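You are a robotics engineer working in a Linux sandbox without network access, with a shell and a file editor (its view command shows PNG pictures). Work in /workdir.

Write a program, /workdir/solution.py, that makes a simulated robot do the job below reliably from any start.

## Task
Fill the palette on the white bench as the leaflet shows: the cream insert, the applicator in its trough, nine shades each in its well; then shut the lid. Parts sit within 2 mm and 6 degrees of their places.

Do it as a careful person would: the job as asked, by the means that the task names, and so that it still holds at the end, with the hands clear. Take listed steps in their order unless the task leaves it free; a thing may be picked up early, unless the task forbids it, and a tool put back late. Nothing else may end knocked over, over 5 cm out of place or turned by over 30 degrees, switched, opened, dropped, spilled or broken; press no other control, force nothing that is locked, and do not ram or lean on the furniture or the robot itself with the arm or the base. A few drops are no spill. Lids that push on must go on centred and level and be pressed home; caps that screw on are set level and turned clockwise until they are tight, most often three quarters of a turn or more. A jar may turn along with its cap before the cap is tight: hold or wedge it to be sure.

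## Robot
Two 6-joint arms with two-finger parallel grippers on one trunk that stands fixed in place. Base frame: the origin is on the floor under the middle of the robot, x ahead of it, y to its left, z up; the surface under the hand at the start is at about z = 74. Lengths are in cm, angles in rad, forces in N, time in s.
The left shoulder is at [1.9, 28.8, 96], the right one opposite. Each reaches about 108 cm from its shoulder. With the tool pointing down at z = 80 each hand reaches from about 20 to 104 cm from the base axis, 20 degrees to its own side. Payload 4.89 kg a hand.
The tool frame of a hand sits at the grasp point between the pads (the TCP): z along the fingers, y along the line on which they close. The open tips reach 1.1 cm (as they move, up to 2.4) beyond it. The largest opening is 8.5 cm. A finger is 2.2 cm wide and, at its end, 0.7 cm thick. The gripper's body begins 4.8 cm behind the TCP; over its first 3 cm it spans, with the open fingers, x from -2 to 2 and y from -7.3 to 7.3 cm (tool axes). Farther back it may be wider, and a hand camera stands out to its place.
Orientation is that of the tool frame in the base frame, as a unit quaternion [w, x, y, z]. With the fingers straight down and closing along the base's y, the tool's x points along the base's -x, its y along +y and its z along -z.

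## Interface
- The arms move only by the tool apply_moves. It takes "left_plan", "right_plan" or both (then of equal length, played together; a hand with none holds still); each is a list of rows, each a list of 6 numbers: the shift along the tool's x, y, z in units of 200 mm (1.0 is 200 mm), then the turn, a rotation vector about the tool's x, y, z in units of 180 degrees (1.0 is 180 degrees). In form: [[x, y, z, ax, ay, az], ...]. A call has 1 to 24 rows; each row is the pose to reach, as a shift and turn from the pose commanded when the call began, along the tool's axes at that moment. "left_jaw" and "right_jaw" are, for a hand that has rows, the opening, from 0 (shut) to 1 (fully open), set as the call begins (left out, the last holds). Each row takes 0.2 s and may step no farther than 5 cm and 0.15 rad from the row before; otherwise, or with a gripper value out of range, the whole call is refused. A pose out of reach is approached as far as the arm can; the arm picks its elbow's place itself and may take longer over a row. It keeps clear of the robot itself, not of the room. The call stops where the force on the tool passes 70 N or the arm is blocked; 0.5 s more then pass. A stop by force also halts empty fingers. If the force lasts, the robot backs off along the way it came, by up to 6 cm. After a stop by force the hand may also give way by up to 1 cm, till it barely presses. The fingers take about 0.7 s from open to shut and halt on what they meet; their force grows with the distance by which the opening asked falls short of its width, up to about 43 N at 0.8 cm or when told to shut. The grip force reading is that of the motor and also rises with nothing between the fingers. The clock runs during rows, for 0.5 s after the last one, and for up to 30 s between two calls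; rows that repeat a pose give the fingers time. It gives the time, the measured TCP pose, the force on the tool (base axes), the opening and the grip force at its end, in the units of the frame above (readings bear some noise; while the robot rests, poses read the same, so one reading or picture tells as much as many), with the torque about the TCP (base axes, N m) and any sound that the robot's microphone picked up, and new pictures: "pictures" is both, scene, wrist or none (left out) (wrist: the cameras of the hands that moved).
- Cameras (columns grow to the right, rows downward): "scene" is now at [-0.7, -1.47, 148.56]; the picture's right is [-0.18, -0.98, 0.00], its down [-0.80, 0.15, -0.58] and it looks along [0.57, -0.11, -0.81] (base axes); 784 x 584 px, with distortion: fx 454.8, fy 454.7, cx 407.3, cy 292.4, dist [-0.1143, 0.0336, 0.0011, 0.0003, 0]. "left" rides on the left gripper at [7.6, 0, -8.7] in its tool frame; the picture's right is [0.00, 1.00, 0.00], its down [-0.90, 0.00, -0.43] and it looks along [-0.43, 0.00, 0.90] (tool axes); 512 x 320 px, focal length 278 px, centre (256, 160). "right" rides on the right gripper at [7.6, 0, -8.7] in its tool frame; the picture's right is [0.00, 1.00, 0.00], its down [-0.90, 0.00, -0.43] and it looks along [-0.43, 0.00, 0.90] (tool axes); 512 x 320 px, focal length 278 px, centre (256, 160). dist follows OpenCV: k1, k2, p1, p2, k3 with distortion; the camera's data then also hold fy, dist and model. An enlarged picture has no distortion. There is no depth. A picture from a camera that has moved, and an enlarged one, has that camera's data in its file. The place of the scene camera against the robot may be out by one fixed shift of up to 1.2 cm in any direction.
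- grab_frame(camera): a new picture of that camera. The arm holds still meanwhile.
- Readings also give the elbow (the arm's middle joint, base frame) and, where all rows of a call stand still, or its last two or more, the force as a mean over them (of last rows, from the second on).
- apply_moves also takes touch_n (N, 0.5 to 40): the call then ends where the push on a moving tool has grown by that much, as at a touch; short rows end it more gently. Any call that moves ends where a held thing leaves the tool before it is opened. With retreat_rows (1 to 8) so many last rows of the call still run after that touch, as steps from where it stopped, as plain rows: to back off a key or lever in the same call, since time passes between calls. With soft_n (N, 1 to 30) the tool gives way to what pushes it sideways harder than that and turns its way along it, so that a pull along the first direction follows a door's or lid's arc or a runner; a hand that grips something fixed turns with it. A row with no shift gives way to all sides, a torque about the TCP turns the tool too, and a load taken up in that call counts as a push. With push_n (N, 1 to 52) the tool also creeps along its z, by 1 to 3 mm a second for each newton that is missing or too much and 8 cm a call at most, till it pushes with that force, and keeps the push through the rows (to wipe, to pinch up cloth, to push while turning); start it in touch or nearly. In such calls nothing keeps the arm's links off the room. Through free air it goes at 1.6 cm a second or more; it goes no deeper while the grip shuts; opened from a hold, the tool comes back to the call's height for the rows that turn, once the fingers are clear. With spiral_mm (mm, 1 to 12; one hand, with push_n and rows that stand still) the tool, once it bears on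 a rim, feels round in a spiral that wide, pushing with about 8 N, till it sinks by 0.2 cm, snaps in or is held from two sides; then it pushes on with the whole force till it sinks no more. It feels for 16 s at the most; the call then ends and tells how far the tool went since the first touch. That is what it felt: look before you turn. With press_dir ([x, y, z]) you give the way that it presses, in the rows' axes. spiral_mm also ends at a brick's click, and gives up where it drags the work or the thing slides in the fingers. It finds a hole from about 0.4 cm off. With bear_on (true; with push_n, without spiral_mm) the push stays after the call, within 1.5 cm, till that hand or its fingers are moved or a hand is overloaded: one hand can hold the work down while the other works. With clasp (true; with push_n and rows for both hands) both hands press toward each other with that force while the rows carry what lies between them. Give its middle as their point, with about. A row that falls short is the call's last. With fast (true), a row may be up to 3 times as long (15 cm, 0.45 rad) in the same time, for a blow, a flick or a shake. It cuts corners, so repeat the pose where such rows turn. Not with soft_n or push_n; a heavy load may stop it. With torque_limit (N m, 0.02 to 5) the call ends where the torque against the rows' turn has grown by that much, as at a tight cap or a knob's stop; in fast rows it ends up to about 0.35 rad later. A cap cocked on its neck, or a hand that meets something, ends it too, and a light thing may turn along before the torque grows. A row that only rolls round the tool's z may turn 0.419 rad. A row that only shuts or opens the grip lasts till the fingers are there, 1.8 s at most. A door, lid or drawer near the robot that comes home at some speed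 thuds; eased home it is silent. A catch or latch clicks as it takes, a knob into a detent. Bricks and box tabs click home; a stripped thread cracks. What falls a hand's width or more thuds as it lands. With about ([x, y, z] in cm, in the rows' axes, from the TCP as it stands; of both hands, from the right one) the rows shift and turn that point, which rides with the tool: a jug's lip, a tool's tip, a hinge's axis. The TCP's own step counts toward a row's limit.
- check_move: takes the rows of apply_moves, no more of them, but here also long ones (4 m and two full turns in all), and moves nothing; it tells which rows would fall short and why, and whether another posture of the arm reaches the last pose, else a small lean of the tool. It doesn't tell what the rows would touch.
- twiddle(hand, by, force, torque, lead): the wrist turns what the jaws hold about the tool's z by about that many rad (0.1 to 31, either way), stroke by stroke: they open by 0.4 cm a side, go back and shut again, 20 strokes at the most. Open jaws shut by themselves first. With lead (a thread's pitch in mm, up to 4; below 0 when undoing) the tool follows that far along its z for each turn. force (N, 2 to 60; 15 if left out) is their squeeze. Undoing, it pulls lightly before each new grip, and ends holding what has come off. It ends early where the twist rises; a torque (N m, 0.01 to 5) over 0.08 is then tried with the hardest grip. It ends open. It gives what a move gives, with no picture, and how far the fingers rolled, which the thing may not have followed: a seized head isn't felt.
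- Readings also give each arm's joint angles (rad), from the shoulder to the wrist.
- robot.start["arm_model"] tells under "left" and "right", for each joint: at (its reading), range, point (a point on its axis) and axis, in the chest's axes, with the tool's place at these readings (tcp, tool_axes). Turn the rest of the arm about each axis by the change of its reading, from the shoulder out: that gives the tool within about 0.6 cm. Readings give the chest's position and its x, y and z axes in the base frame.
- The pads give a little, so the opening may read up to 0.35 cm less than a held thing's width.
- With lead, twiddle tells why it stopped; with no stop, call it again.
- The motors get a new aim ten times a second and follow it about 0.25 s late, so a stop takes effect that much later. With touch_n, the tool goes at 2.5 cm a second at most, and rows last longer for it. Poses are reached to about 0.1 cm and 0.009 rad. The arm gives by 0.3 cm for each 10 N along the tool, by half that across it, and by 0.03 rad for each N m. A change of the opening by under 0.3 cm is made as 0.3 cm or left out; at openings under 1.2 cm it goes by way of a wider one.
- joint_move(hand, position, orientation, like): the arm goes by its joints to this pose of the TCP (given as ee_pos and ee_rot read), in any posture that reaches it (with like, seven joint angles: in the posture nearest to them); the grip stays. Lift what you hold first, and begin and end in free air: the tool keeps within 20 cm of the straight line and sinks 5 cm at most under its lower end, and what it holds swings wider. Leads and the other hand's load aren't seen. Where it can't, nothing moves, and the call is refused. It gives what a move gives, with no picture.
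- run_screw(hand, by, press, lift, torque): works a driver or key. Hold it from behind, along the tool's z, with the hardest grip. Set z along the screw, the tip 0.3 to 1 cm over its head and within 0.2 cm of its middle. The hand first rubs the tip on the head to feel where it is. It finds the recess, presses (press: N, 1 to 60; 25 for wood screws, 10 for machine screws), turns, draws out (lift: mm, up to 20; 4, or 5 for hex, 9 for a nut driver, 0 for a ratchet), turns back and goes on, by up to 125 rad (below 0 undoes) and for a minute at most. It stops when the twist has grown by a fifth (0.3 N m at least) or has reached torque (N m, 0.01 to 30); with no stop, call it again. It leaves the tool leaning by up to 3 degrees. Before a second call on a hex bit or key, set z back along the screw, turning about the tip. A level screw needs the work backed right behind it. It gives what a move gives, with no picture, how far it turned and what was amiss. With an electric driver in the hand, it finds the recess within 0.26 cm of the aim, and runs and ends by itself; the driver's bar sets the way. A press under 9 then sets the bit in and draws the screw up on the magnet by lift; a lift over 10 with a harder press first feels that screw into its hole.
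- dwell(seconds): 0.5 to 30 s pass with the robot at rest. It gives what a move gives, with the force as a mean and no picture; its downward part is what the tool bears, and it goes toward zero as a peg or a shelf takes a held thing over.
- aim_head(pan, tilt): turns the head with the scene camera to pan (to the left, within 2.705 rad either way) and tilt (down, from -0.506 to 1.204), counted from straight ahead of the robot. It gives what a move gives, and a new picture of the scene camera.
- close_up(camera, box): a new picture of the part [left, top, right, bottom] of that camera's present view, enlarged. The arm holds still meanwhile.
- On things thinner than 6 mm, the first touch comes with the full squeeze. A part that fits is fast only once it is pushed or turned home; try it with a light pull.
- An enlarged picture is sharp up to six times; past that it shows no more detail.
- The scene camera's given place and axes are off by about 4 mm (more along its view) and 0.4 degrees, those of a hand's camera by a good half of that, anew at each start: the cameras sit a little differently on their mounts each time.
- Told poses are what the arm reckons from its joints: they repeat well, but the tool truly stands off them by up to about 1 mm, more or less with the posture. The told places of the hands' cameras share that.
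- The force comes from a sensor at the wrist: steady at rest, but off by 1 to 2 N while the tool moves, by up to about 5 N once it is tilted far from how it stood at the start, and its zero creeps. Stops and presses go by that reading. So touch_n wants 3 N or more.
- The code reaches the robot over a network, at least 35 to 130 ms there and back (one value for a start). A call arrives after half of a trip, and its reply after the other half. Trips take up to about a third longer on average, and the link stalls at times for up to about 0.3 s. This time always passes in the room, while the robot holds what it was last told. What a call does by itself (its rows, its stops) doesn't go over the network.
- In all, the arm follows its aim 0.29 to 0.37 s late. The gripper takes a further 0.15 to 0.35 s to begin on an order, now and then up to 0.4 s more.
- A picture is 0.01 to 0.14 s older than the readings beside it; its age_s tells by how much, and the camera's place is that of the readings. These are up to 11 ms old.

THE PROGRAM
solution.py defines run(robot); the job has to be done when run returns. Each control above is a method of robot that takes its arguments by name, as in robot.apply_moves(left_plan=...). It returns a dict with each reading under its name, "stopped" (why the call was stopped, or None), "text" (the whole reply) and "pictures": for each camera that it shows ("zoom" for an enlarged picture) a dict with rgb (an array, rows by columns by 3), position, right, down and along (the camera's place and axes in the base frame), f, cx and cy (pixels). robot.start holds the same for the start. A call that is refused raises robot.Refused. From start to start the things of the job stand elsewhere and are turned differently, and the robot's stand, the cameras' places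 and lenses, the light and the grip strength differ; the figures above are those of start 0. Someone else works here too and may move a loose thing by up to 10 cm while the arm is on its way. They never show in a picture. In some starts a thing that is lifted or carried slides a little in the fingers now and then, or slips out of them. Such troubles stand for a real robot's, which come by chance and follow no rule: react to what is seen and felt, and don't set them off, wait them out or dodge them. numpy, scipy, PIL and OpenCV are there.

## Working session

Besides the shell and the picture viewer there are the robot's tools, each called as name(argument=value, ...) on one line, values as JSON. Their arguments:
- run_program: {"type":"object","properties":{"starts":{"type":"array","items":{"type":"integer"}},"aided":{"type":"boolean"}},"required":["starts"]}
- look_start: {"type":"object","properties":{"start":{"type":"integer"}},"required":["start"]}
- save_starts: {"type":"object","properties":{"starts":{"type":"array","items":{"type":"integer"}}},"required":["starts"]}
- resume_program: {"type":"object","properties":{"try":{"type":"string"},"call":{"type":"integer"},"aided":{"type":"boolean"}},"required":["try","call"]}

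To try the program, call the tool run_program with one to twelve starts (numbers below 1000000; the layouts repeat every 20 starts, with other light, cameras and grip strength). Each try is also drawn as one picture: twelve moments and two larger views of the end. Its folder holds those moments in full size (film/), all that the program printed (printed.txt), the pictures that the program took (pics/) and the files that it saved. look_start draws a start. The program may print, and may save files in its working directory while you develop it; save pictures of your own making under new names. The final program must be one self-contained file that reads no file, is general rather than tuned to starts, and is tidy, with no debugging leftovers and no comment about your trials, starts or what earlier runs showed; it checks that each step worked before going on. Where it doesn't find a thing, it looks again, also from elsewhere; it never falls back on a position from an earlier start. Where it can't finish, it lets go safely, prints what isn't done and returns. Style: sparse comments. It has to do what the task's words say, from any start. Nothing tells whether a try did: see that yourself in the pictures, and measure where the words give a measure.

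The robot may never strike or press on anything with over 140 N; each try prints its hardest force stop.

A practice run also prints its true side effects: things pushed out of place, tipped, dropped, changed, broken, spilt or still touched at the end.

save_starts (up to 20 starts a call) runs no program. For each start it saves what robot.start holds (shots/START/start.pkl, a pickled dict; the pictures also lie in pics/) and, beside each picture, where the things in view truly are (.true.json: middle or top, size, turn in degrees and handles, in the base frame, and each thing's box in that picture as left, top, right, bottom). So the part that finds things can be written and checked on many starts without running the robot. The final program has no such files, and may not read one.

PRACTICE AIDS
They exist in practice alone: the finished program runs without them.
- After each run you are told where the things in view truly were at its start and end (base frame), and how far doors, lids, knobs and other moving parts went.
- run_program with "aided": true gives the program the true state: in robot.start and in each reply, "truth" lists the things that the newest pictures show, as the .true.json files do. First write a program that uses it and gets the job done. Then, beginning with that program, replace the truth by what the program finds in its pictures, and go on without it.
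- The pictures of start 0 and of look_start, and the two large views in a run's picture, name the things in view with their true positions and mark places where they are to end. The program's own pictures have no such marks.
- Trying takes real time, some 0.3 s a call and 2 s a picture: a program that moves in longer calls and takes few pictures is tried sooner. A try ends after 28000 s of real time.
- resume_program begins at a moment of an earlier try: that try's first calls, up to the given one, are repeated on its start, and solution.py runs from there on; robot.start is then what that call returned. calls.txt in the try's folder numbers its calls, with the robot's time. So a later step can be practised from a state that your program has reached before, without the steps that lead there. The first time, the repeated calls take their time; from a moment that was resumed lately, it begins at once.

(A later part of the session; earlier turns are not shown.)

```bash
cd /workdir && wc -l src/*.py && cat build.sh && cat src/a_vision.py
```

```text
  539 src/a_vision.py
  151 src/b_hand.py
  632 src/c_job.py
   69 src/d_debug.py
 1391 total
#!/bin/bash
# ./build.sh [extra files...]   or  ./build.sh final
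cd /workdir
if [ "$1" = final ]; then cat src/a_vision.py src/b_hand.py src/c_job.py > solution.py
else cat src/a_vision.py src/b_hand.py src/c_job.py src/d_debug.py "$@" > solution.py; fi
python3 -m py_compile solution.py && wc -l solution.py
"""Fills the eyeshadow palette as its leaflet shows and shuts the lid. Lengths in cm, angles in rad."""
import copy
import itertools

import cv2
import numpy as np
from scipy import fft, ndimage
from scipy.optimize import least_squares
from scipy.spatial.transform import Rotation

UP = np.array([0.0, 0.0, 1.0])
QUARTER = np.pi / 2
BENCH = 74.0

# The leaflet's rows, from the hinge toward the trough.
LEAFLET = [["ivory", "peach", "lemon"], ["pink", "coral", "marigold"], ["lilac", "berry", "cocoa"]]

# Each shade's shape, hue with its leeway (degrees), saturation, and brightness over that of the tray.
SHADES = {
    "ivory": ("square", 40, 25, (0.0, 0.4), (1.6, 99)),
    "peach": ("round", 26, 9, (0.45, 0.88), (1.45, 99)),
    "lemon": ("square", 52, 10, (0.55, 1.01), (1.2, 99)),
    "pink": ("square", -8, 14, (0.3, 0.7), (1.2, 99)),
    "coral": ("round", 3, 7, (0.55, 1.01), (1.45, 99)),
    "marigold": ("square", 33, 8, (0.8, 1.01), (1.2, 99)),
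    "lilac": ("square", -92, 25, (0.2, 0.65), (1.2, 99)),
    "berry": ("round", -34, 20, (0.6, 1.01), (0.7, 99)),
    "cocoa": ("round", 19, 9, (0.45, 1.01), (0.4, 1.45)),
}

# The palette's frame lies in the middle of its rim's plane, with y toward the hinge.
PALETTE_HALF = (6.2, 7.25)
PALETTE_HEIGHT = 1.2
POCKET_Y, POCKET_HALF, POCKET_DEPTH = 1.05, 5.5, 0.48
TROUGH_Y, TROUGH_HALF = -5.75, 0.8
HINGE_Y, LID_LENGTH, LID_OPEN, LID_SHUT_HEIGHT = 7.2, 14.5, np.radians(140), 0.4
INSERT_HALF, INSERT_THICK, WELL_HALF, PITCH = 5.45, 0.3, 1.36, 3.4
PAN_HALF, POWDER_HALF, PAN_THICK = 1.3, 1.245, 0.35
STICK_RADIUS, HANDLE_HALF, FERRULE_END, STICK_HALF = 0.35, 2.62, 3.63, 5.05
WELLS = {shade: np.array([(column - 1) * PITCH, (1 - row) * PITCH, 0.0])
         for row, shades in enumerate(LEAFLET) for column, shade in enumerate(shades)}


# ---------------------------------------------------------------- geometry

def wrap(angle, period=2 * np.pi):
    return (angle + period / 2) % period - period / 2


def spin(vector):
    return Rotation.from_rotvec(vector).as_matrix()


def apart(a, b):
    return float(np.hypot(*(a - b)[:2]))


def grid(xs, ys):
    return np.array([[x, y, 0.0] for x in xs for y in ys])


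class Pose:
    def __init__(self, place, axes):
        self.p, self.R = np.array(place, float), np.array(axes, float)

    @classmethod
    def level(cls, place, yaw):
        return cls(place, spin(UP * yaw))

    @classmethod
    def leaning(cls, place, yaw, swing):
        return cls(place, spin(swing) @ spin(UP * yaw))

    def __call__(self, points):
        return self.p + np.asarray(points, float) @ self.R.T

    def __matmul__(self, other):
        return Pose(self(other.p), self.R @ other.R)

    def local(self, points):
        return (points - self.p) @ self.R

    def inverse(self):
        return Pose(-self.p @ self.R, self.R.T)

    def nudged(self, change):
        """Shifted and turned along its own axes."""
        return Pose(self(change[:3]), self.R @ spin(change[3:]))

    def moved(self, shift):
        return Pose(self.p + shift, self.R)

    def at_height(self, z):
        return Pose([*self.p[:2], z], self.R)

    def change_to(self, other):
        return np.r_[self.local(other.p), Rotation.from_matrix(self.R.T @ other.R).as_rotvec()]

    @property
    def yaw(self):
        return float(np.arctan2(self.R[1, 0] - self.R[0, 1], self.R[0, 0] + self.R[1, 1]))

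    @property
    def swing(self):
        """The turn about a level axis that is left when the yaw is taken out."""
        return Rotation.from_matrix(self.R @ spin(-UP * self.yaw)).as_rotvec()

    @property
    def tilt(self):
        return float(np.arccos(np.clip(self.R[2, 2], -1, 1)))


def inside_boxes(points, boxes):
    """How far points lie outside the nearest box; boxes are pairs of low and high corners."""
    points = points[..., None, :]
    return np.maximum(boxes[:, 0] - points, points - boxes[:, 1]).max(-1).min(-1)


def behind_boxes(eye, points, boxes):
    ray = points[..., None, :] - eye
    ray = np.where(np.abs(ray) < 1e-9, 1e-9, ray)
    a, b = (boxes[:, 0] - eye) / ray, (boxes[:, 1] - eye) / ray
    enter, leave = np.minimum(a, b).max(-1), np.maximum(a, b).min(-1)
    return ((enter < leave) & (enter < 1) & (leave > 0)).any(-1)


# ---------------------------------------------------------------- pictures

def white_of(rgb):
    """The colour cast: the commonest tint among the bright pixels."""
    pixels = rgb[::3, ::3].reshape(-1, 3).astype(float)
    pixels = pixels[(pixels.max(1) < 250) & (pixels.min(1) > 30)]
    if len(pixels) < 50:
        return np.ones(3)
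    tint = np.log(pixels) - np.log(pixels).mean(1, keepdims=True)
    weight = pixels.min(1) ** 2
    mode = np.average(tint, 0, weight)
    for spread in (0.2, 0.1, 0.05, 0.05):
        mode = np.average(tint, 0, weight * np.exp(-((tint - mode) ** 2).sum(1) / (2 * spread ** 2)) + 1e-9)
    return np.exp(mode)


def hue_saturation(rgb):
    hsv = cv2.cvtColor(np.asarray(rgb, np.float32).reshape(1, -1, 3), cv2.COLOR_RGB2HSV)[0]
    return wrap(hsv[:, 0], 360), hsv[:, 1]


class View:
    """A picture with its camera; `boxes`, in the frame `tool`, hide what lies behind them."""

    def __init__(self, picture, white=None, mount=np.zeros(6), tool=None, boxes=None):
        self.white = white_of(picture["rgb"]) if white is None else white
        self.image = (picture["rgb"] / self.white).astype(np.float32)
        self.told = Pose(picture["position"], np.array([picture[k] for k in ("right", "down", "along")]).T)
        self.camera = self.told.nudged(mount)
        self.focal, self.centre = picture["f"], np.array([picture["cx"], picture["cy"]]) - 0.5
        self.tool, self.boxes = tool, boxes
        self.brightest = np.percentile(self.image[::4, ::4].min(-1), 90)
        self.searches = {}

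    def pixels(self, points):
        q = self.camera.local(points)
        return self.focal * q[..., :2] / np.maximum(q[..., 2:], 1e-3) + self.centre

    def density(self, point):
        return self.focal / np.linalg.norm(point - self.camera.p)

    def shows(self, points):
        pixels = self.pixels(points)
        seen = ((pixels > 1) & (pixels < np.array(self.image.shape[1::-1]) - 2)).all(-1)
        if self.boxes is not None:
            seen &= ~behind_boxes(self.tool.local(self.camera.p), self.tool.local(points), self.boxes)
        return seen

    def colours(self, points, blur=0.0):
        image = cv2.GaussianBlur(self.image, (0, 0), blur) if blur > 0.4 else self.image
        pixels = self.pixels(points).astype(np.float32)
        rows = pixels.reshape(-1, pixels.shape[-2], 2)
        found = cv2.remap(image, rows[..., 0], rows[..., 1], cv2.INTER_LINEAR, borderMode=cv2.BORDER_REPLICATE)
        return found.reshape(*pixels.shape[:-1], 3)

    def hidden_by(self, boxes):
        view = copy.copy(self)
        view.boxes = np.r_[self.boxes, boxes]
        return view

    def faces(self, pose):
        sight = pose.local(self.camera.p)
        return sight[2] > 0.4 * np.linalg.norm(sight)

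    def visible_colours(self, points):
        return self.colours(points)[self.shows(points)]

    def on_plane(self, pixels, pose, camera=None, height=0.0):
        """Where the pixels' rays come to that height in a pose's frame."""
        camera = camera or self.camera
        rays = np.c_[(pixels - self.centre) / self.focal, np.ones(len(pixels))] @ camera.R.T @ pose.R
        eye = pose.local(camera.p)
        return eye + rays * ((height - eye[2]) / rays[:, 2])[:, None]


# ---------------------------------------------------------------- outlines

SAMPLES = 9
EDGE_SWELL = 0.015


def edge(start, end, normal, wall, piece, height=0.0):
    """A straight top edge in pieces; its normal points off the face, over a wall that deep."""
    start, end = np.array([*start, height]), np.array([*end, height])
    count = max(1, round(np.linalg.norm(end - start) / piece))
    points = np.linspace(start, end, count * SAMPLES).reshape(count, SAMPLES, 3)
    return [(row, np.tile([*normal, 0.0], (SAMPLES, 1)), wall) for row in points]


def rectangle(middle, half, outward, wall, piece, corner=0.2):
    pieces = []
    for axis, sign in itertools.product((0, 1), (-1, 1)):
        normal = np.eye(2)[axis] * sign
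        along = np.eye(2)[1 - axis] * (half[1 - axis] - corner)
        foot = np.array(middle[:2]) + normal * half[axis]
        pieces += edge(foot - along, foot + along, normal * outward, wall, piece)
    return pieces


def circle(radius, wall, count):
    angles = np.linspace(0, 2 * np.pi, count * SAMPLES, endpoint=False).reshape(count, SAMPLES)
    normals = np.stack([np.cos(angles), np.sin(angles), 0 * angles], -1)
    return [(row * radius, row, wall) for row in normals]


class Outline:
    """Edge pieces, with `contrast`, which rates the colour profiles taken across them."""

    def __init__(self, pieces, contrast):
        self.points, self.normals, self.walls = (np.array(column) for column in zip(*pieces))
        self.contrast = contrast


def orange_ends(profiles):
    return -np.gradient(profiles[..., 0] - profiles[..., 2], axis=-1)


def cream_ends(profiles):
    return -np.gradient(profiles.mean(-1), axis=-1)


def colour_changes(profiles):
    slope = np.gradient(profiles, axis=-2)
    grey = slope.mean(-1, keepdims=True)
    return np.sqrt(((slope - grey) ** 2).sum(-1) + 0.4 * grey[..., 0] ** 2)


def tint_changes(profiles):
    """Rises where the colour departs from that of the face, whatever the shading."""
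    tint = profiles[:, :4].mean(1, keepdims=True) + 1e-3
    tint /= np.linalg.norm(tint, axis=-1, keepdims=True)
    foreign = np.linalg.norm(profiles - (profiles * tint).sum(-1, keepdims=True) * tint, axis=-1)
    ceiling = np.linalg.norm(profiles[:, :4].mean(1), axis=-1, keepdims=True) + 40
    return np.gradient(np.minimum(foreign, ceiling), axis=-1)


def trace(view, pose, outline, reach):
    """Finds, within reach of each piece, the first clear edge met on the way off the face."""
    density = view.density(pose.p)
    step = max(0.5 / density, reach / 40)
    offsets = np.arange(-reach - 2 * step, reach + 2.5 * step, step)
    middle, normal = outline.points[:, SAMPLES // 2], outline.normals[:, SAMPLES // 2]
    eye = pose.local(view.camera.p)
    wall_shown = np.maximum(((eye - middle) * normal).sum(1) * outline.walls / eye[2], 0)
    points = pose(outline.points[:, :, None] + outline.normals[:, :, None] * offsets[:, None])
    usable = view.shows(pose(outline.points[:, ::SAMPLES // 2])).all(1)
    ranked = np.sort(view.colours(points), axis=1)
    profiles = ndimage.gaussian_filter1d(ranked[:, 2:-2].mean(1), max(0.7, 0.012 / step), axis=1)
    strength = outline.contrast(profiles) / (step * density) * view.shows(points[:, SAMPLES // 2])
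    inner = strength[:, 1:-1]
    peaks = (inner >= strength[:, :-2]) & (inner > strength[:, 2:]) & (strength[:, 2:] != 0)
    peaks &= inner > np.maximum(0.4 * inner.max(1, keepdims=True), 0.5)
    found = np.flatnonzero(usable & peaks.any(1))
    at = peaks[found].argmax(1) + 1
    before, top, after = (strength[found, at + k] for k in (-1, 0, 1))
    shift = offsets[at] + step * 0.5 * (before - after) / (before - 2 * top + after)
    pixels = view.pixels(pose(middle[found] + normal[found] * shift[:, None]))
    scale = np.sqrt(0.012 ** 2 + (0.4 / density) ** 2 + wall_shown[found] ** 2)
    return Trace(view, pixels, middle[found], normal[found], scale, int(usable.sum()))


class Trace:
    def __init__(self, view, pixels, points, normals, scale, sought):
        self.view, self.pixels, self.points, self.normals = view, pixels, points, normals
        self.scale, self.sought = scale, sought

    def misfit(self, pose, camera=None, swell=0.0):
        seen = self.view.on_plane(self.pixels, pose, camera, self.points[:, 2])
        return (((seen - self.points) * self.normals).sum(1) - swell) / self.scale


def solve(misfit, spread, start, leeway):
    """Robust least squares over parameters that are zero but for `spread`."""
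    spread = np.asarray(spread, float)

    def residuals(scaled):
        errors = misfit(scaled * spread)
        return np.r_[np.sign(errors) * leeway * np.sqrt(np.log1p((errors / leeway) ** 2)), scaled]

    return least_squares(residuals, start / spread, method="lm", xtol=1e-4, ftol=1e-4).x * spread


def fit(views, outline, guess, spread, reach=0.3, slack=0.03):
    """Refines a pose on the edges in the views, whose cameras may stand off by `slack`.

    Gives the pose with the share of edges that agree.
    """
    slacks = [slack] * (2 * len(views)) if len(views) > 1 else []

    def poses(values):
        pose = guess.nudged(values[:6])
        return [pose.moved([x, y, 0]) for x, y in values[7:].reshape(-1, 2)] or [pose]

    def misfits(values):
        return [t.misfit(pose, swell=values[6]) for t, pose in zip(traces, poses(values))]

    change = np.zeros(7 + len(slacks))
    for distance, leeway in ((reach, 8), (reach * 0.7, 4), (0.12, 2), (0.1, 1.5)):
        traces = [trace(view, pose, outline, max(distance, 3 / view.density(pose.p)))
                  for view, pose in zip(views, poses(change))]
        change = solve(lambda values: np.concatenate(misfits(values)), (*spread, EDGE_SWELL, *slacks), change, leeway)
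    agreeing = [t.normals[np.abs(misfit) < 2.5] for t, misfit in zip(traces, misfits(change))]
    normals = np.concatenate(agreeing)[:, :2]
    pinned = np.linalg.eigvalsh(normals.T @ normals)[0] > 1.5
    return guess.nudged(change[:6]), len(normals) / sum(t.sought for t in traces) if pinned else 0.0


def calibrate(views, outline, guess):
    """Finds the camera's true seat on the hand from views of one level outline at a known height."""
    traces = []
    for view, start in views:
        pose, _ = fit([view], outline, start, (0.3, 0.3, 0.4, 0.01, 0.01, 0.03), 0.4)
        traces.append(trace(view, pose, outline, max(0.1, 3 / view.density(pose.p))))

    def misfit(values):
        pose = guess.nudged(np.r_[values[6:8], 0, 0, 0, values[8]])
        return np.concatenate([t.misfit(pose, t.view.told.nudged(values[:6])) for t in traces])

    values = np.zeros(9)
    for leeway in (20, 4, 1.5):
        values = solve(misfit, (0.3, 0.3, 0.3, 0.006, 0.006, 0.006, 1, 1, 0.1), values, leeway)
    share = np.sum(np.abs(misfit(values)) < 2.5) / max(1, sum(t.sought for t in traces))
    return values[:6], guess.nudged(np.r_[values[6:8], 0, 0, 0, values[8]]), share


# ---------------------------------------------------------------- searching a picture

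def candidates(view, outline, centre, radius, turns, density, count):
    """Poses near `centre` at which the picture's edges run along the outline, best first."""
    size = np.abs(outline.points).max() * np.sqrt(2)
    cells = fft.next_fast_len(int(2 * (radius + size) * density) + 2)
    axis = (np.arange(cells) - cells // 2) / density
    points = centre + np.stack([*np.meshgrid(axis, axis, indexing="ij"), np.zeros((cells, cells))], -1)
    plan = np.log(view.colours(points, 0.5 * view.density(centre) / density) + 12)
    plan = cv2.GaussianBlur(plan, (0, 0), 0.8)
    slope = np.gradient(plan, axis=0) + 1j * np.gradient(plan, axis=1)
    grey = slope.mean(-1, keepdims=True)
    slope = np.concatenate([2 * (slope - grey), grey], -1)
    seen = cv2.resize(view.shows(points[::2, ::2]).astype(np.float32), (cells, cells))
    field = (slope ** 2).sum(-1) / ((np.abs(slope) ** 2).sum(-1) + 0.03 ** 2)
    spectrum = fft.fft2((field * seen).astype(np.complex64))
    edges = outline.points.reshape(-1, 3)
    ahead = edges + 0.01 * np.cross(UP, outline.normals.reshape(-1, 3))
    plane, scores = Pose.level(centre, 0), []
    for turn in turns:
        places, next_places = (view.on_plane(view.pixels(centre + a @ turn.T), plane) @ [density, density * 1j, 0]
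                               for a in (edges, ahead))
        template = np.zeros((cells, cells), np.complex64)
        at = np.round(places.real).astype(int) % cells, np.round(places.imag).astype(int) % cells
        np.add.at(template, at, -np.exp(2j * np.angle(next_places - places)) / len(places))
        scores.append(fft.ifft2(spectrum * fft.fft2(template).conj()).real)
    scores = np.array(scores) * (np.abs(points - centre).max(-1) <= radius)
    peaks = np.argwhere((scores > 0.2) & (scores == ndimage.maximum_filter(scores, (3, 5, 5), mode="wrap")))
    peaks = sorted(map(tuple, peaks), key=lambda peak: -scores[peak])[:count]
    return [(float(scores[peak]), Pose(points[peak[1:]], turns[peak[0]])) for peak in peaks]


def share_of(colours, hue, hue_range, low, high=1.01):
    if len(colours) == 0:
        return 0.0
    hues, saturations = hue_saturation(colours)
    hue_fits = (np.abs(wrap(hues - hue, 360)) < hue_range) | (saturations < 0.16)
    return float(np.mean(hue_fits & (saturations >= low) & (saturations < high)))


def tray_around(view, points):
    """The brightness at the points if they lie on a dark tray, else None."""
    colours = view.visible_colours(points)
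    if len(colours) < len(points) / 3:
        return None
    colour = np.median(colours, 0)
    return colour.mean() if colour.mean() < 0.65 * view.brightest and np.ptp(colour) < 0.25 * colour.max() else None


class Part:
    """What can be searched for: an outline, the turns at which it repeats and a test of its colours.

    A part's frame lies on its top (the applicator's on its axis). `perch` is that frame's height over the
    palette's rim while the part rests in its tray, `depth` how far below the frame the fingertips take it.
    """

    leans = (0.15, 0.3)

    def spot(self, view, centre, radius, avoid=(), leaning=False):
        """The best match in the picture as (score, pose), or None."""
        key = (id(self.outline), *centre, radius, leaning)
        if key not in view.searches:
            swings = [lean * np.array([np.cos(a), np.sin(a), 0]) for lean in self.leans
                      for a in np.linspace(0, 2 * np.pi, int(4 + 10 * lean), endpoint=False)] if leaning else [0 * UP]
            turns = [spin(swing) @ spin(UP * k * self.period / self.turns)
                     for swing in swings if not leaning or view.faces(Pose(centre, spin(swing)))
                     for k in range(self.turns)]
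            view.searches[key] = candidates(view, self.outline, centre, radius, turns, self.density, 150)
        rated = [(score * self.likeness(view, pose), pose) for score, pose in view.searches[key]
                 if all(apart(pose.p, place) > 1.5 for place in avoid)]
        best = max(rated, key=lambda match: match[0], default=(0, None))
        return best if best[0] > self.least else None

    @property
    def held_outline(self):
        return self.outline

    def upright(self, pose):
        """The pose without any turn that the part's shape doesn't show."""
        return pose

    def leans_much(self, pose):
        return pose.tilt * self.half[0] > 0.2

    def corners(self, pose):
        (x, y), (low, high) = self.half, self.heights
        return pose(list(itertools.product((-x, x), (-y, y), (low, high))))

    def box(self, pose):
        corners = self.corners(pose)
        return np.array([[corners.min(0), corners.max(0)]])


class Palette(Part):
    name, period, turns, density, least = "palette", 2 * np.pi, 90, 3.5, 0.35
    half = PALETTE_HALF
    outline = Outline(edge((-5.9, -7.25), (5.9, -7.25), (0, -1), PALETTE_HEIGHT, 1.3)
                      + edge((-6.2, -6.9), (-6.2, 6.5), (-1, 0), PALETTE_HEIGHT, 1.3)
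                      + edge((6.2, -6.9), (6.2, 6.5), (1, 0), PALETTE_HEIGHT, 1.3)
                      + rectangle((0, POCKET_Y), (POCKET_HALF, POCKET_HALF), -1, POCKET_DEPTH, 1.3, 0.4)
                      + rectangle((0, TROUGH_Y), (POCKET_HALF, TROUGH_HALF), -1, 0.8, 1.3, 0.4),
                      orange_ends)

    def rim_share(self, view, pose):
        rim = np.r_[grid((-5.85, 5.85), np.linspace(-6.5, 6.5, 14)), grid(np.linspace(-5, 5, 11), (-6.9, -4.7, 6.9))]
        return share_of(view.visible_colours(pose(rim)), 24, 13, 0.5)

    def likeness(self, view, pose):
        trough = grid(np.linspace(-5, 5, 11), TROUGH_Y + np.linspace(-0.6, 0.6, 7))
        green = share_of(view.visible_colours(pose(trough)), 110, 50, 0.25)
        return self.rim_share(view, pose) * min(1.0, 0.3 + green / 0.15)


def well_edges(middles, piece):
    return [part for middle in middles
            for part in rectangle(middle, (WELL_HALF, WELL_HALF), -1, INSERT_THICK, piece)]


class Insert(Part):
    name, period, turns, density, least = "insert", QUARTER, 30, 6, 0.3
    half, heights = (INSERT_HALF, INSERT_HALF), (-INSERT_THICK, 0.0)
    width, opening, squeeze, depth, perch = 2 * (PITCH - WELL_HALF), 5.2, 3.65, 0.65, 0.4
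    outline = Outline(well_edges(WELLS.values(), 0.8) + rectangle((0, 0), (INSERT_HALF,) * 2, 1, INSERT_THICK, 1.3),
                      cream_ends)

    def likeness(self, view, pose):
        lines = PITCH * np.array([-1.5, -0.5, 0.5, 1.5])
        along = np.linspace(-5, 5, 9)
        return share_of(view.visible_colours(pose(np.r_[grid(lines, along), grid(along, lines)])), 40, 25, 0.0, 0.5)


class Applicator(Part):
    name, period, turns, density, least = "applicator", np.pi, 45, 8, 0.3
    half, heights = (STICK_HALF, STICK_RADIUS), (-STICK_RADIUS, STICK_RADIUS)
    width, opening, squeeze, depth, perch = 2 * STICK_RADIUS, 2.0, 0.3, 0.55, 0.42
    outline = Outline([piece for side in (-1, 1) for piece in
                       edge((-2.4, side * STICK_RADIUS), (2.4, side * STICK_RADIUS), (0, side), 0, 0.6)
                       + edge((side * HANDLE_HALF, -0.12), (side * HANDLE_HALF, 0.12), (side, 0), 0, 0.12, 0.34)
                       + edge((side * FERRULE_END, -0.12), (side * FERRULE_END, 0.12), (side, 0), 0, 0.12, 0.28)],
                      colour_changes)

    def upright(self, pose):
        x, y, z = pose.R[:, 0]
        return Pose(pose.p, spin(UP * np.arctan2(y, x)) @ spin([0, -np.arcsin(z), 0]))

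    def likeness(self, view, pose):
        handle, *ends = (view.visible_colours(pose(grid(xs, (-0.1, 0, 0.1)) + 0.2 * UP)) for xs in (
            np.linspace(-2.2, 2.2, 9), (-3.3, -3.1, -2.9), (2.9, 3.1, 3.3), (-4.6, -4.3, -4.0), (4.0, 4.3, 4.6)))
        if min(len(colours) for colours in (handle, *ends)) == 0:
            return 0.0
        copper = min(share_of(ferrule, 28, 16, 0.25) for ferrule in ends[:2])
        dark = max(np.median(tip) for tip in ends[2:]) < 0.45 * np.median(handle)
        on_tray = tray_around(view, pose(grid(np.linspace(-2, 2, 5), (-1.6, 1.6)))) is not None
        return dark * share_of(handle, 40, 25, 0.0, 0.45) * min(1.0, 3 * copper) * (1.0 if on_tray else 0.7)


class Pan(Part):
    density, least, leans = 10, 0.4, (0.3, 0.55, 0.8, 1.05, 1.3)
    half, heights = (PAN_HALF, PAN_HALF), (-PAN_THICK, 0.0)
    width, opening, squeeze, depth, perch = 2 * PAN_HALF, 3.4, 2.2, 0.7, 0.45
    outlines = {"square": Outline(rectangle((0, 0), (POWDER_HALF,) * 2, 1, 0, 0.5), tint_changes),
                "round": Outline(circle(POWDER_HALF, 0, 16), tint_changes)}
    pale = Outline(rectangle((0, 0), ((POWDER_HALF + PAN_HALF) / 2,) * 2, 1, 0, 0.5), colour_changes)

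    def __init__(self, name):
        self.name = name
        self.shape, self.hue, self.hue_range, self.saturation, self.over_tray = SHADES[name]
        self.outline = self.pale if name == "ivory" else self.outlines[self.shape]
        self.period, self.turns = (QUARTER, 12) if self.shape == "square" else (0.0, 1)

    @property
    def held_outline(self):
        return self.outlines[self.shape]

    def likeness(self, view, pose):
        colours = view.visible_colours(pose(grid(*[np.linspace(-0.65, 0.65, 5)] * 2)))
        if len(colours) < 10:
            return 0.0
        colour = np.median(colours, 0)
        if not share_of(colour[None], self.hue, self.hue_range, *self.saturation):
            return 0.0
        around = pose(self.outline.points[:, 0] + self.outline.normals[:, 0] * 0.45)
        if self.name == "ivory" and colour.max() < 0.8 * np.median(view.colours(around).max(-1)):
            return 0.0
        tray = tray_around(view, pose(self.outline.points[:, 0] * 1.9))
        if tray is None:
            return 0.7
        return float(self.over_tray[0] < colour.max() / tray < self.over_tray[1])
```

```bash
cd /workdir && cat src/b_hand.py && cat src/d_debug.py
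```

```text
PALETTE, INSERT, APPLICATOR = Palette(), Insert(), Applicator()
PANS = [Pan(shade) for shade in WELLS]


# ---------------------------------------------------------------- hands

# A hand's pose is that of its grasp point with z up, y along the closing line and the camera toward -x.
FLIP = np.diag([-1.0, 1.0, -1.0])
FULL_OPENING, FINGER = 8.5, 0.72


def tip_reach(width):
    return float(np.interp(width, (0, 1.7, 2.6, 3.4, 4.3, 5.1, 6.8, 8.5),
                           (2.39, 2.43, 2.39, 2.31, 2.19, 2.07, 1.66, 1.08)))


def tips_at(point, yaw, width):
    return Pose.level(point + UP * tip_reach(width), yaw)


def finger_boxes(width):
    half, tip = width / 2, -tip_reach(width)
    slices = ((1.1, 0.8, 0.0, 1.6), (1.2, 1.3, 1.6, 3.2), (1.4, 2.4, 3.2, 4.4), (2.0, 3.4, 4.4, 6.5))
    return np.array([np.sort([[-x, side * (half + 0.12), tip + low], [x, side * (half + y), tip + high]], 0)
                     for side in (-1, 1) for x, y, low, high in slices])


def hand_boxes(width):
    links = min(7.3, width / 2 + 5)
    body = [[[-2, -links, 4.1], [2, links, 7.8]], [[-4, -5, 7.8], [4, 5, 40]], [[-9.5, -4.5, 6.9], [0, 4.5, 12]]]
    return np.r_[finger_boxes(width), body]


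def between(start, goal, step):
    a, b = (np.r_[pose.p, pose.yaw, pose.swing] for pose in (start, goal))
    count = int(np.ceil(max(np.linalg.norm((b - a)[:3]) / step, np.linalg.norm((b - a)[3:]) / 0.12, 1e-3)))
    return [Pose.leaning(row[:3], row[3], row[4:]) for row in np.linspace(a, b, count + 1)[1:]]


def picture_of(reply):
    return next(iter(reply["pictures"].values()))


def zoom_box(frame, camera, point, half):
    """The part of a camera's frame that shows `half` cm to all sides of the point."""
    size = np.array(frame.image.shape[1::-1], float)
    q = camera.local(point)
    extent = size / 2 * np.clip(half * frame.focal / q[2] / (size[1] / 2), 1 / 6, 1)
    middle = np.clip(frame.focal * q[:2] / q[2] + frame.centre, extent, size - extent)
    return [int(round(value)) for value in (*(middle - extent), *(middle + extent))]


class Hand:
    def __init__(self, robot, name, reply):
        self.robot, self.name, self.side = robot, name, 1 if name == "left" else -1
        self.clicked = False
        self.read(reply)
        self.aim = self.pose
        self.frame = View(picture_of(robot.grab_frame(camera=name)))
        self.camera_seat = self.pose.inverse() @ self.frame.told
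        self.white, self.mount, self.rim = None, np.zeros(6), None
        self.middles = []
        self.parked = False

    def read(self, reply):
        w, x, y, z = reply[self.name + "_ee_rot"]
        self.pose = Pose(reply[self.name + "_ee_pos"], Rotation.from_quat([x, y, z, w]).as_matrix() @ FLIP)
        self.width = reply[self.name + "_gripper_width"]
        self.grip = reply[self.name + "_grip_force"]
        self.lift = reply[self.name + "_contact_force"][2]
        self.stopped = reply.get("stopped")
        self.clicked |= any("heard" in line and "click" in line for line in reply.get("text", "").splitlines())

    @property
    def tips(self):
        return self.pose.p[2] - tip_reach(self.width)

    @property
    def middle(self):
        """Where along the closing line the camera has seen held things."""
        return float(np.median(self.middles)) if self.middles else 0.0

    def holds(self, part):
        return abs(self.width - part.width) < 0.2 and self.grip > 5

    def play(self, poses, width=None, **options):
        """One call through these poses. Tells whether it ran to its end."""
        changes = np.array([self.aim.change_to(pose) for pose in poses])
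        options[self.name + "_plan"] = np.c_[changes[:, :3] @ FLIP / 20, changes[:, 3:] @ FLIP / np.pi].tolist()
        if width is not None:
            options[self.name + "_jaw"] = float(np.clip(width / FULL_OPENING, 0, 1))
        self.read(self.robot.apply_moves(**options))
        self.parked = False
        lag = poses[-1].change_to(self.pose)
        arrived = not self.stopped and np.linalg.norm(lag[:3]) < 0.6 and np.linalg.norm(lag[3:]) < 0.04
        self.aim = poses[-1].nudged(lag / 2) if arrived else self.pose
        return arrived

    def go(self, *goals, width=None, step=4.5, rest=0, **options):
        """Straight lines through the goals. Tells whether the hand got to the last."""
        poses = [pose for start, goal in zip((self.aim, *goals), goals) for pose in between(start, goal, step)]
        poses += poses[-1:] * rest
        return all(self.play(poses[k:k + 24], width, **options) for k in range(0, len(poses), 24))

    def go_to_height(self, z, **options):
        return self.go(self.aim.at_height(z), **options)

    def lowest(self, axes, part, held):
        """How high over the grasp point the lowest corner of the fingers or a held part lies."""
        tips = grid((-1.1, 1.1), np.array([-1, 1]) * (self.width / 2 + FINGER)) - UP * tip_reach(self.width)
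        return float((np.r_[tips, part.corners(held)] @ axes[2]).min())

    def set_jaw(self, width):
        self.play([self.aim] * 3, width)

    def feel_to(self, goal, step=0.1):
        """Moves the hand gently. Tells whether it met something on the way."""
        self.go(goal, step=step, touch_n=3)
        return bool(self.stopped)

    def feel_down_to(self, z, step=0.1):
        return self.feel_to(self.aim.at_height(z), step)

    def lift_off(self):
        self.go(self.aim.moved(0.6 * UP), step=0.12)

    def settle(self, goal, leeway=0.06):
        """Works the joints' friction out with small shakes until the hand stands on the goal."""
        for _ in range(7):
            error = self.pose.change_to(goal)
            if np.hypot(*error[:2]) < 0.022 and abs(error[2]) < leeway and abs(error[5]) < 0.004:
                return
            target = self.aim.nudged(0.7 * error)
            shakes = ((-0.15, 0.15, 0.1), (0.1, -0.1, 0), (-0.05, 0.05, 0), (0, 0, 0), (0, 0, 0))
            if not self.play([Pose(target(shake), target.R) for shake in shakes]):
                return

    def creep_to(self, goal):
        """A short straight move that is corrected on the readings as it goes."""
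        for pose in between(Pose(self.pose.p, goal.R), goal, 0.15) + [goal]:
            self.play([self.aim.moved(pose.p - self.pose.p)])

    def look(self, point=None, half=None):
        if point is None:
            reply = self.robot.grab_frame(camera=self.name)
        else:
            box = zoom_box(self.frame, self.pose @ self.camera_seat, point, half)
            reply = self.robot.close_up(camera=self.name, box=box)
        return View(picture_of(reply), self.white, self.mount, self.pose, finger_boxes(self.width))


# ======== development only
import pickle, functools, time, traceback
np.set_printoptions(suppress=True, linewidth=200, precision=3)
LOG = []; TRUE = {}; OUT = open('trace.txt', 'w'); STATE = dict(calls=0, depth=0)
def _f(v):
    if isinstance(v, Pose): return '<%.2f %.2f %.2f y%.1f t%.3f>' % (*v.p, np.degrees(v.yaw), v.tilt)
    if isinstance(v, (Part, Hand)): return v.name
    if isinstance(v, View): return 'V%s' % getattr(v, 'n', '')
    if isinstance(v, (tuple, list)): return '(' + ' '.join(map(_f, v)) + ')'
    if isinstance(v, (float, np.floating)): return '%.2f' % v
    if isinstance(v, np.ndarray): return str(v.round(3)) if v.size < 8 else 'arr'
    if isinstance(v, (Job, Outline)): return ''
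    return str(v)
def note(*a):
    print('[%d]' % STATE['calls'] + ' ' * STATE['depth'], *map(_f, a), file=OUT, flush=True)
def _wrap(owner, name, before=False):
    raw = owner.__dict__[name] if isinstance(owner, type) else owner[name]
    static = isinstance(raw, staticmethod); fn = raw.__func__ if static else raw
    def w(*a, **k):
        if before: note('>', name, *a)
        STATE['depth'] += 1
        try: r = fn(*a, **k)
        finally: STATE['depth'] -= 1
        note('<', name, *(() if before else a), '->', r); return r
    if isinstance(owner, type): setattr(owner, name, staticmethod(w) if static else w)
    else: owner[name] = w
for n in 'fill search sweep survey prepare make_room pinch_home roll_home swing_lid go_over lies_there'.split(): _wrap(Job, n, True)
for n in 'measure_palette touch_front on_perch grip in_hand find_place check is_seated press_lid route put_in'.split(): _wrap(Job, n)
_wrap(globals(), 'fit'); _wrap(globals(), 'calibrate'); _wrap(Hand, 'feel_down_to'); _wrap(Part, 'spot')
_init = View.__init__
def _vinit(self, picture, white=None, mount=np.zeros(6), tool=None, boxes=None):
    _init(self, picture, white, mount, tool, boxes); self.n = len(LOG)
    LOG.append(dict(pic=dict(picture, rgb=cv2.imencode('.png', picture['rgb'])[1]), white=white, mount=mount, tool=tool and (tool.p, tool.R), boxes=boxes))
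View.__init__ = _vinit
def true_of(part):
    key = {'insert': 'well insert'}.get(part.name, part.name)
    for n, o in TRUE.items():
        if key in n: return o
_ih = Job.in_hand
def _in(self, hand, view, part, held):
    r = _ih(self, hand, view, part, held); o = true_of(part)
    if o: note('TRUE held', part.name, hand.pose.local(np.array(o['centre']) - UP * sum(part.heights) / 2), 'tilt', o['tilt'], 'est', r)
    return r
Job.in_hand = _in
_settle = Hand.settle
def _s(self, goal):
    c = STATE['calls']; _settle(self, goal); note('settle', STATE['calls'] - c, self.pose.change_to(goal))
Hand.settle = _s
_jaw = Hand.set_jaw
def _j(self, w):
    _jaw(self, w); note('jaw', w, '->', self.width, self.grip, 'lift', self.lift, self.pose)
Hand.set_jaw = _j
class Spy:
    def __init__(s, r): s.r = r; s.start = r.start; s.Refused = r.Refused
    def __getattr__(s, n):
        def call(**k):
            r = getattr(s.r, n)(**k); STATE['calls'] += 1
            for o in r.get('truth', []): TRUE[o['name']] = o
            h = [l for l in r.get('text', '').splitlines() if 'heard' in l or 'short' in l]
            if h or (r.get('stopped') and 'touch_n' not in k): note('!!', (r.get('stopped') or '')[:110], *[x[:150] for x in h])
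            return r
        return call
_run = run
def run(robot):
    try: _run(Spy(robot))
    except Exception: print(traceback.format_exc()[-900:])
    pickle.dump(LOG, open('views.pkl', 'wb'))
```

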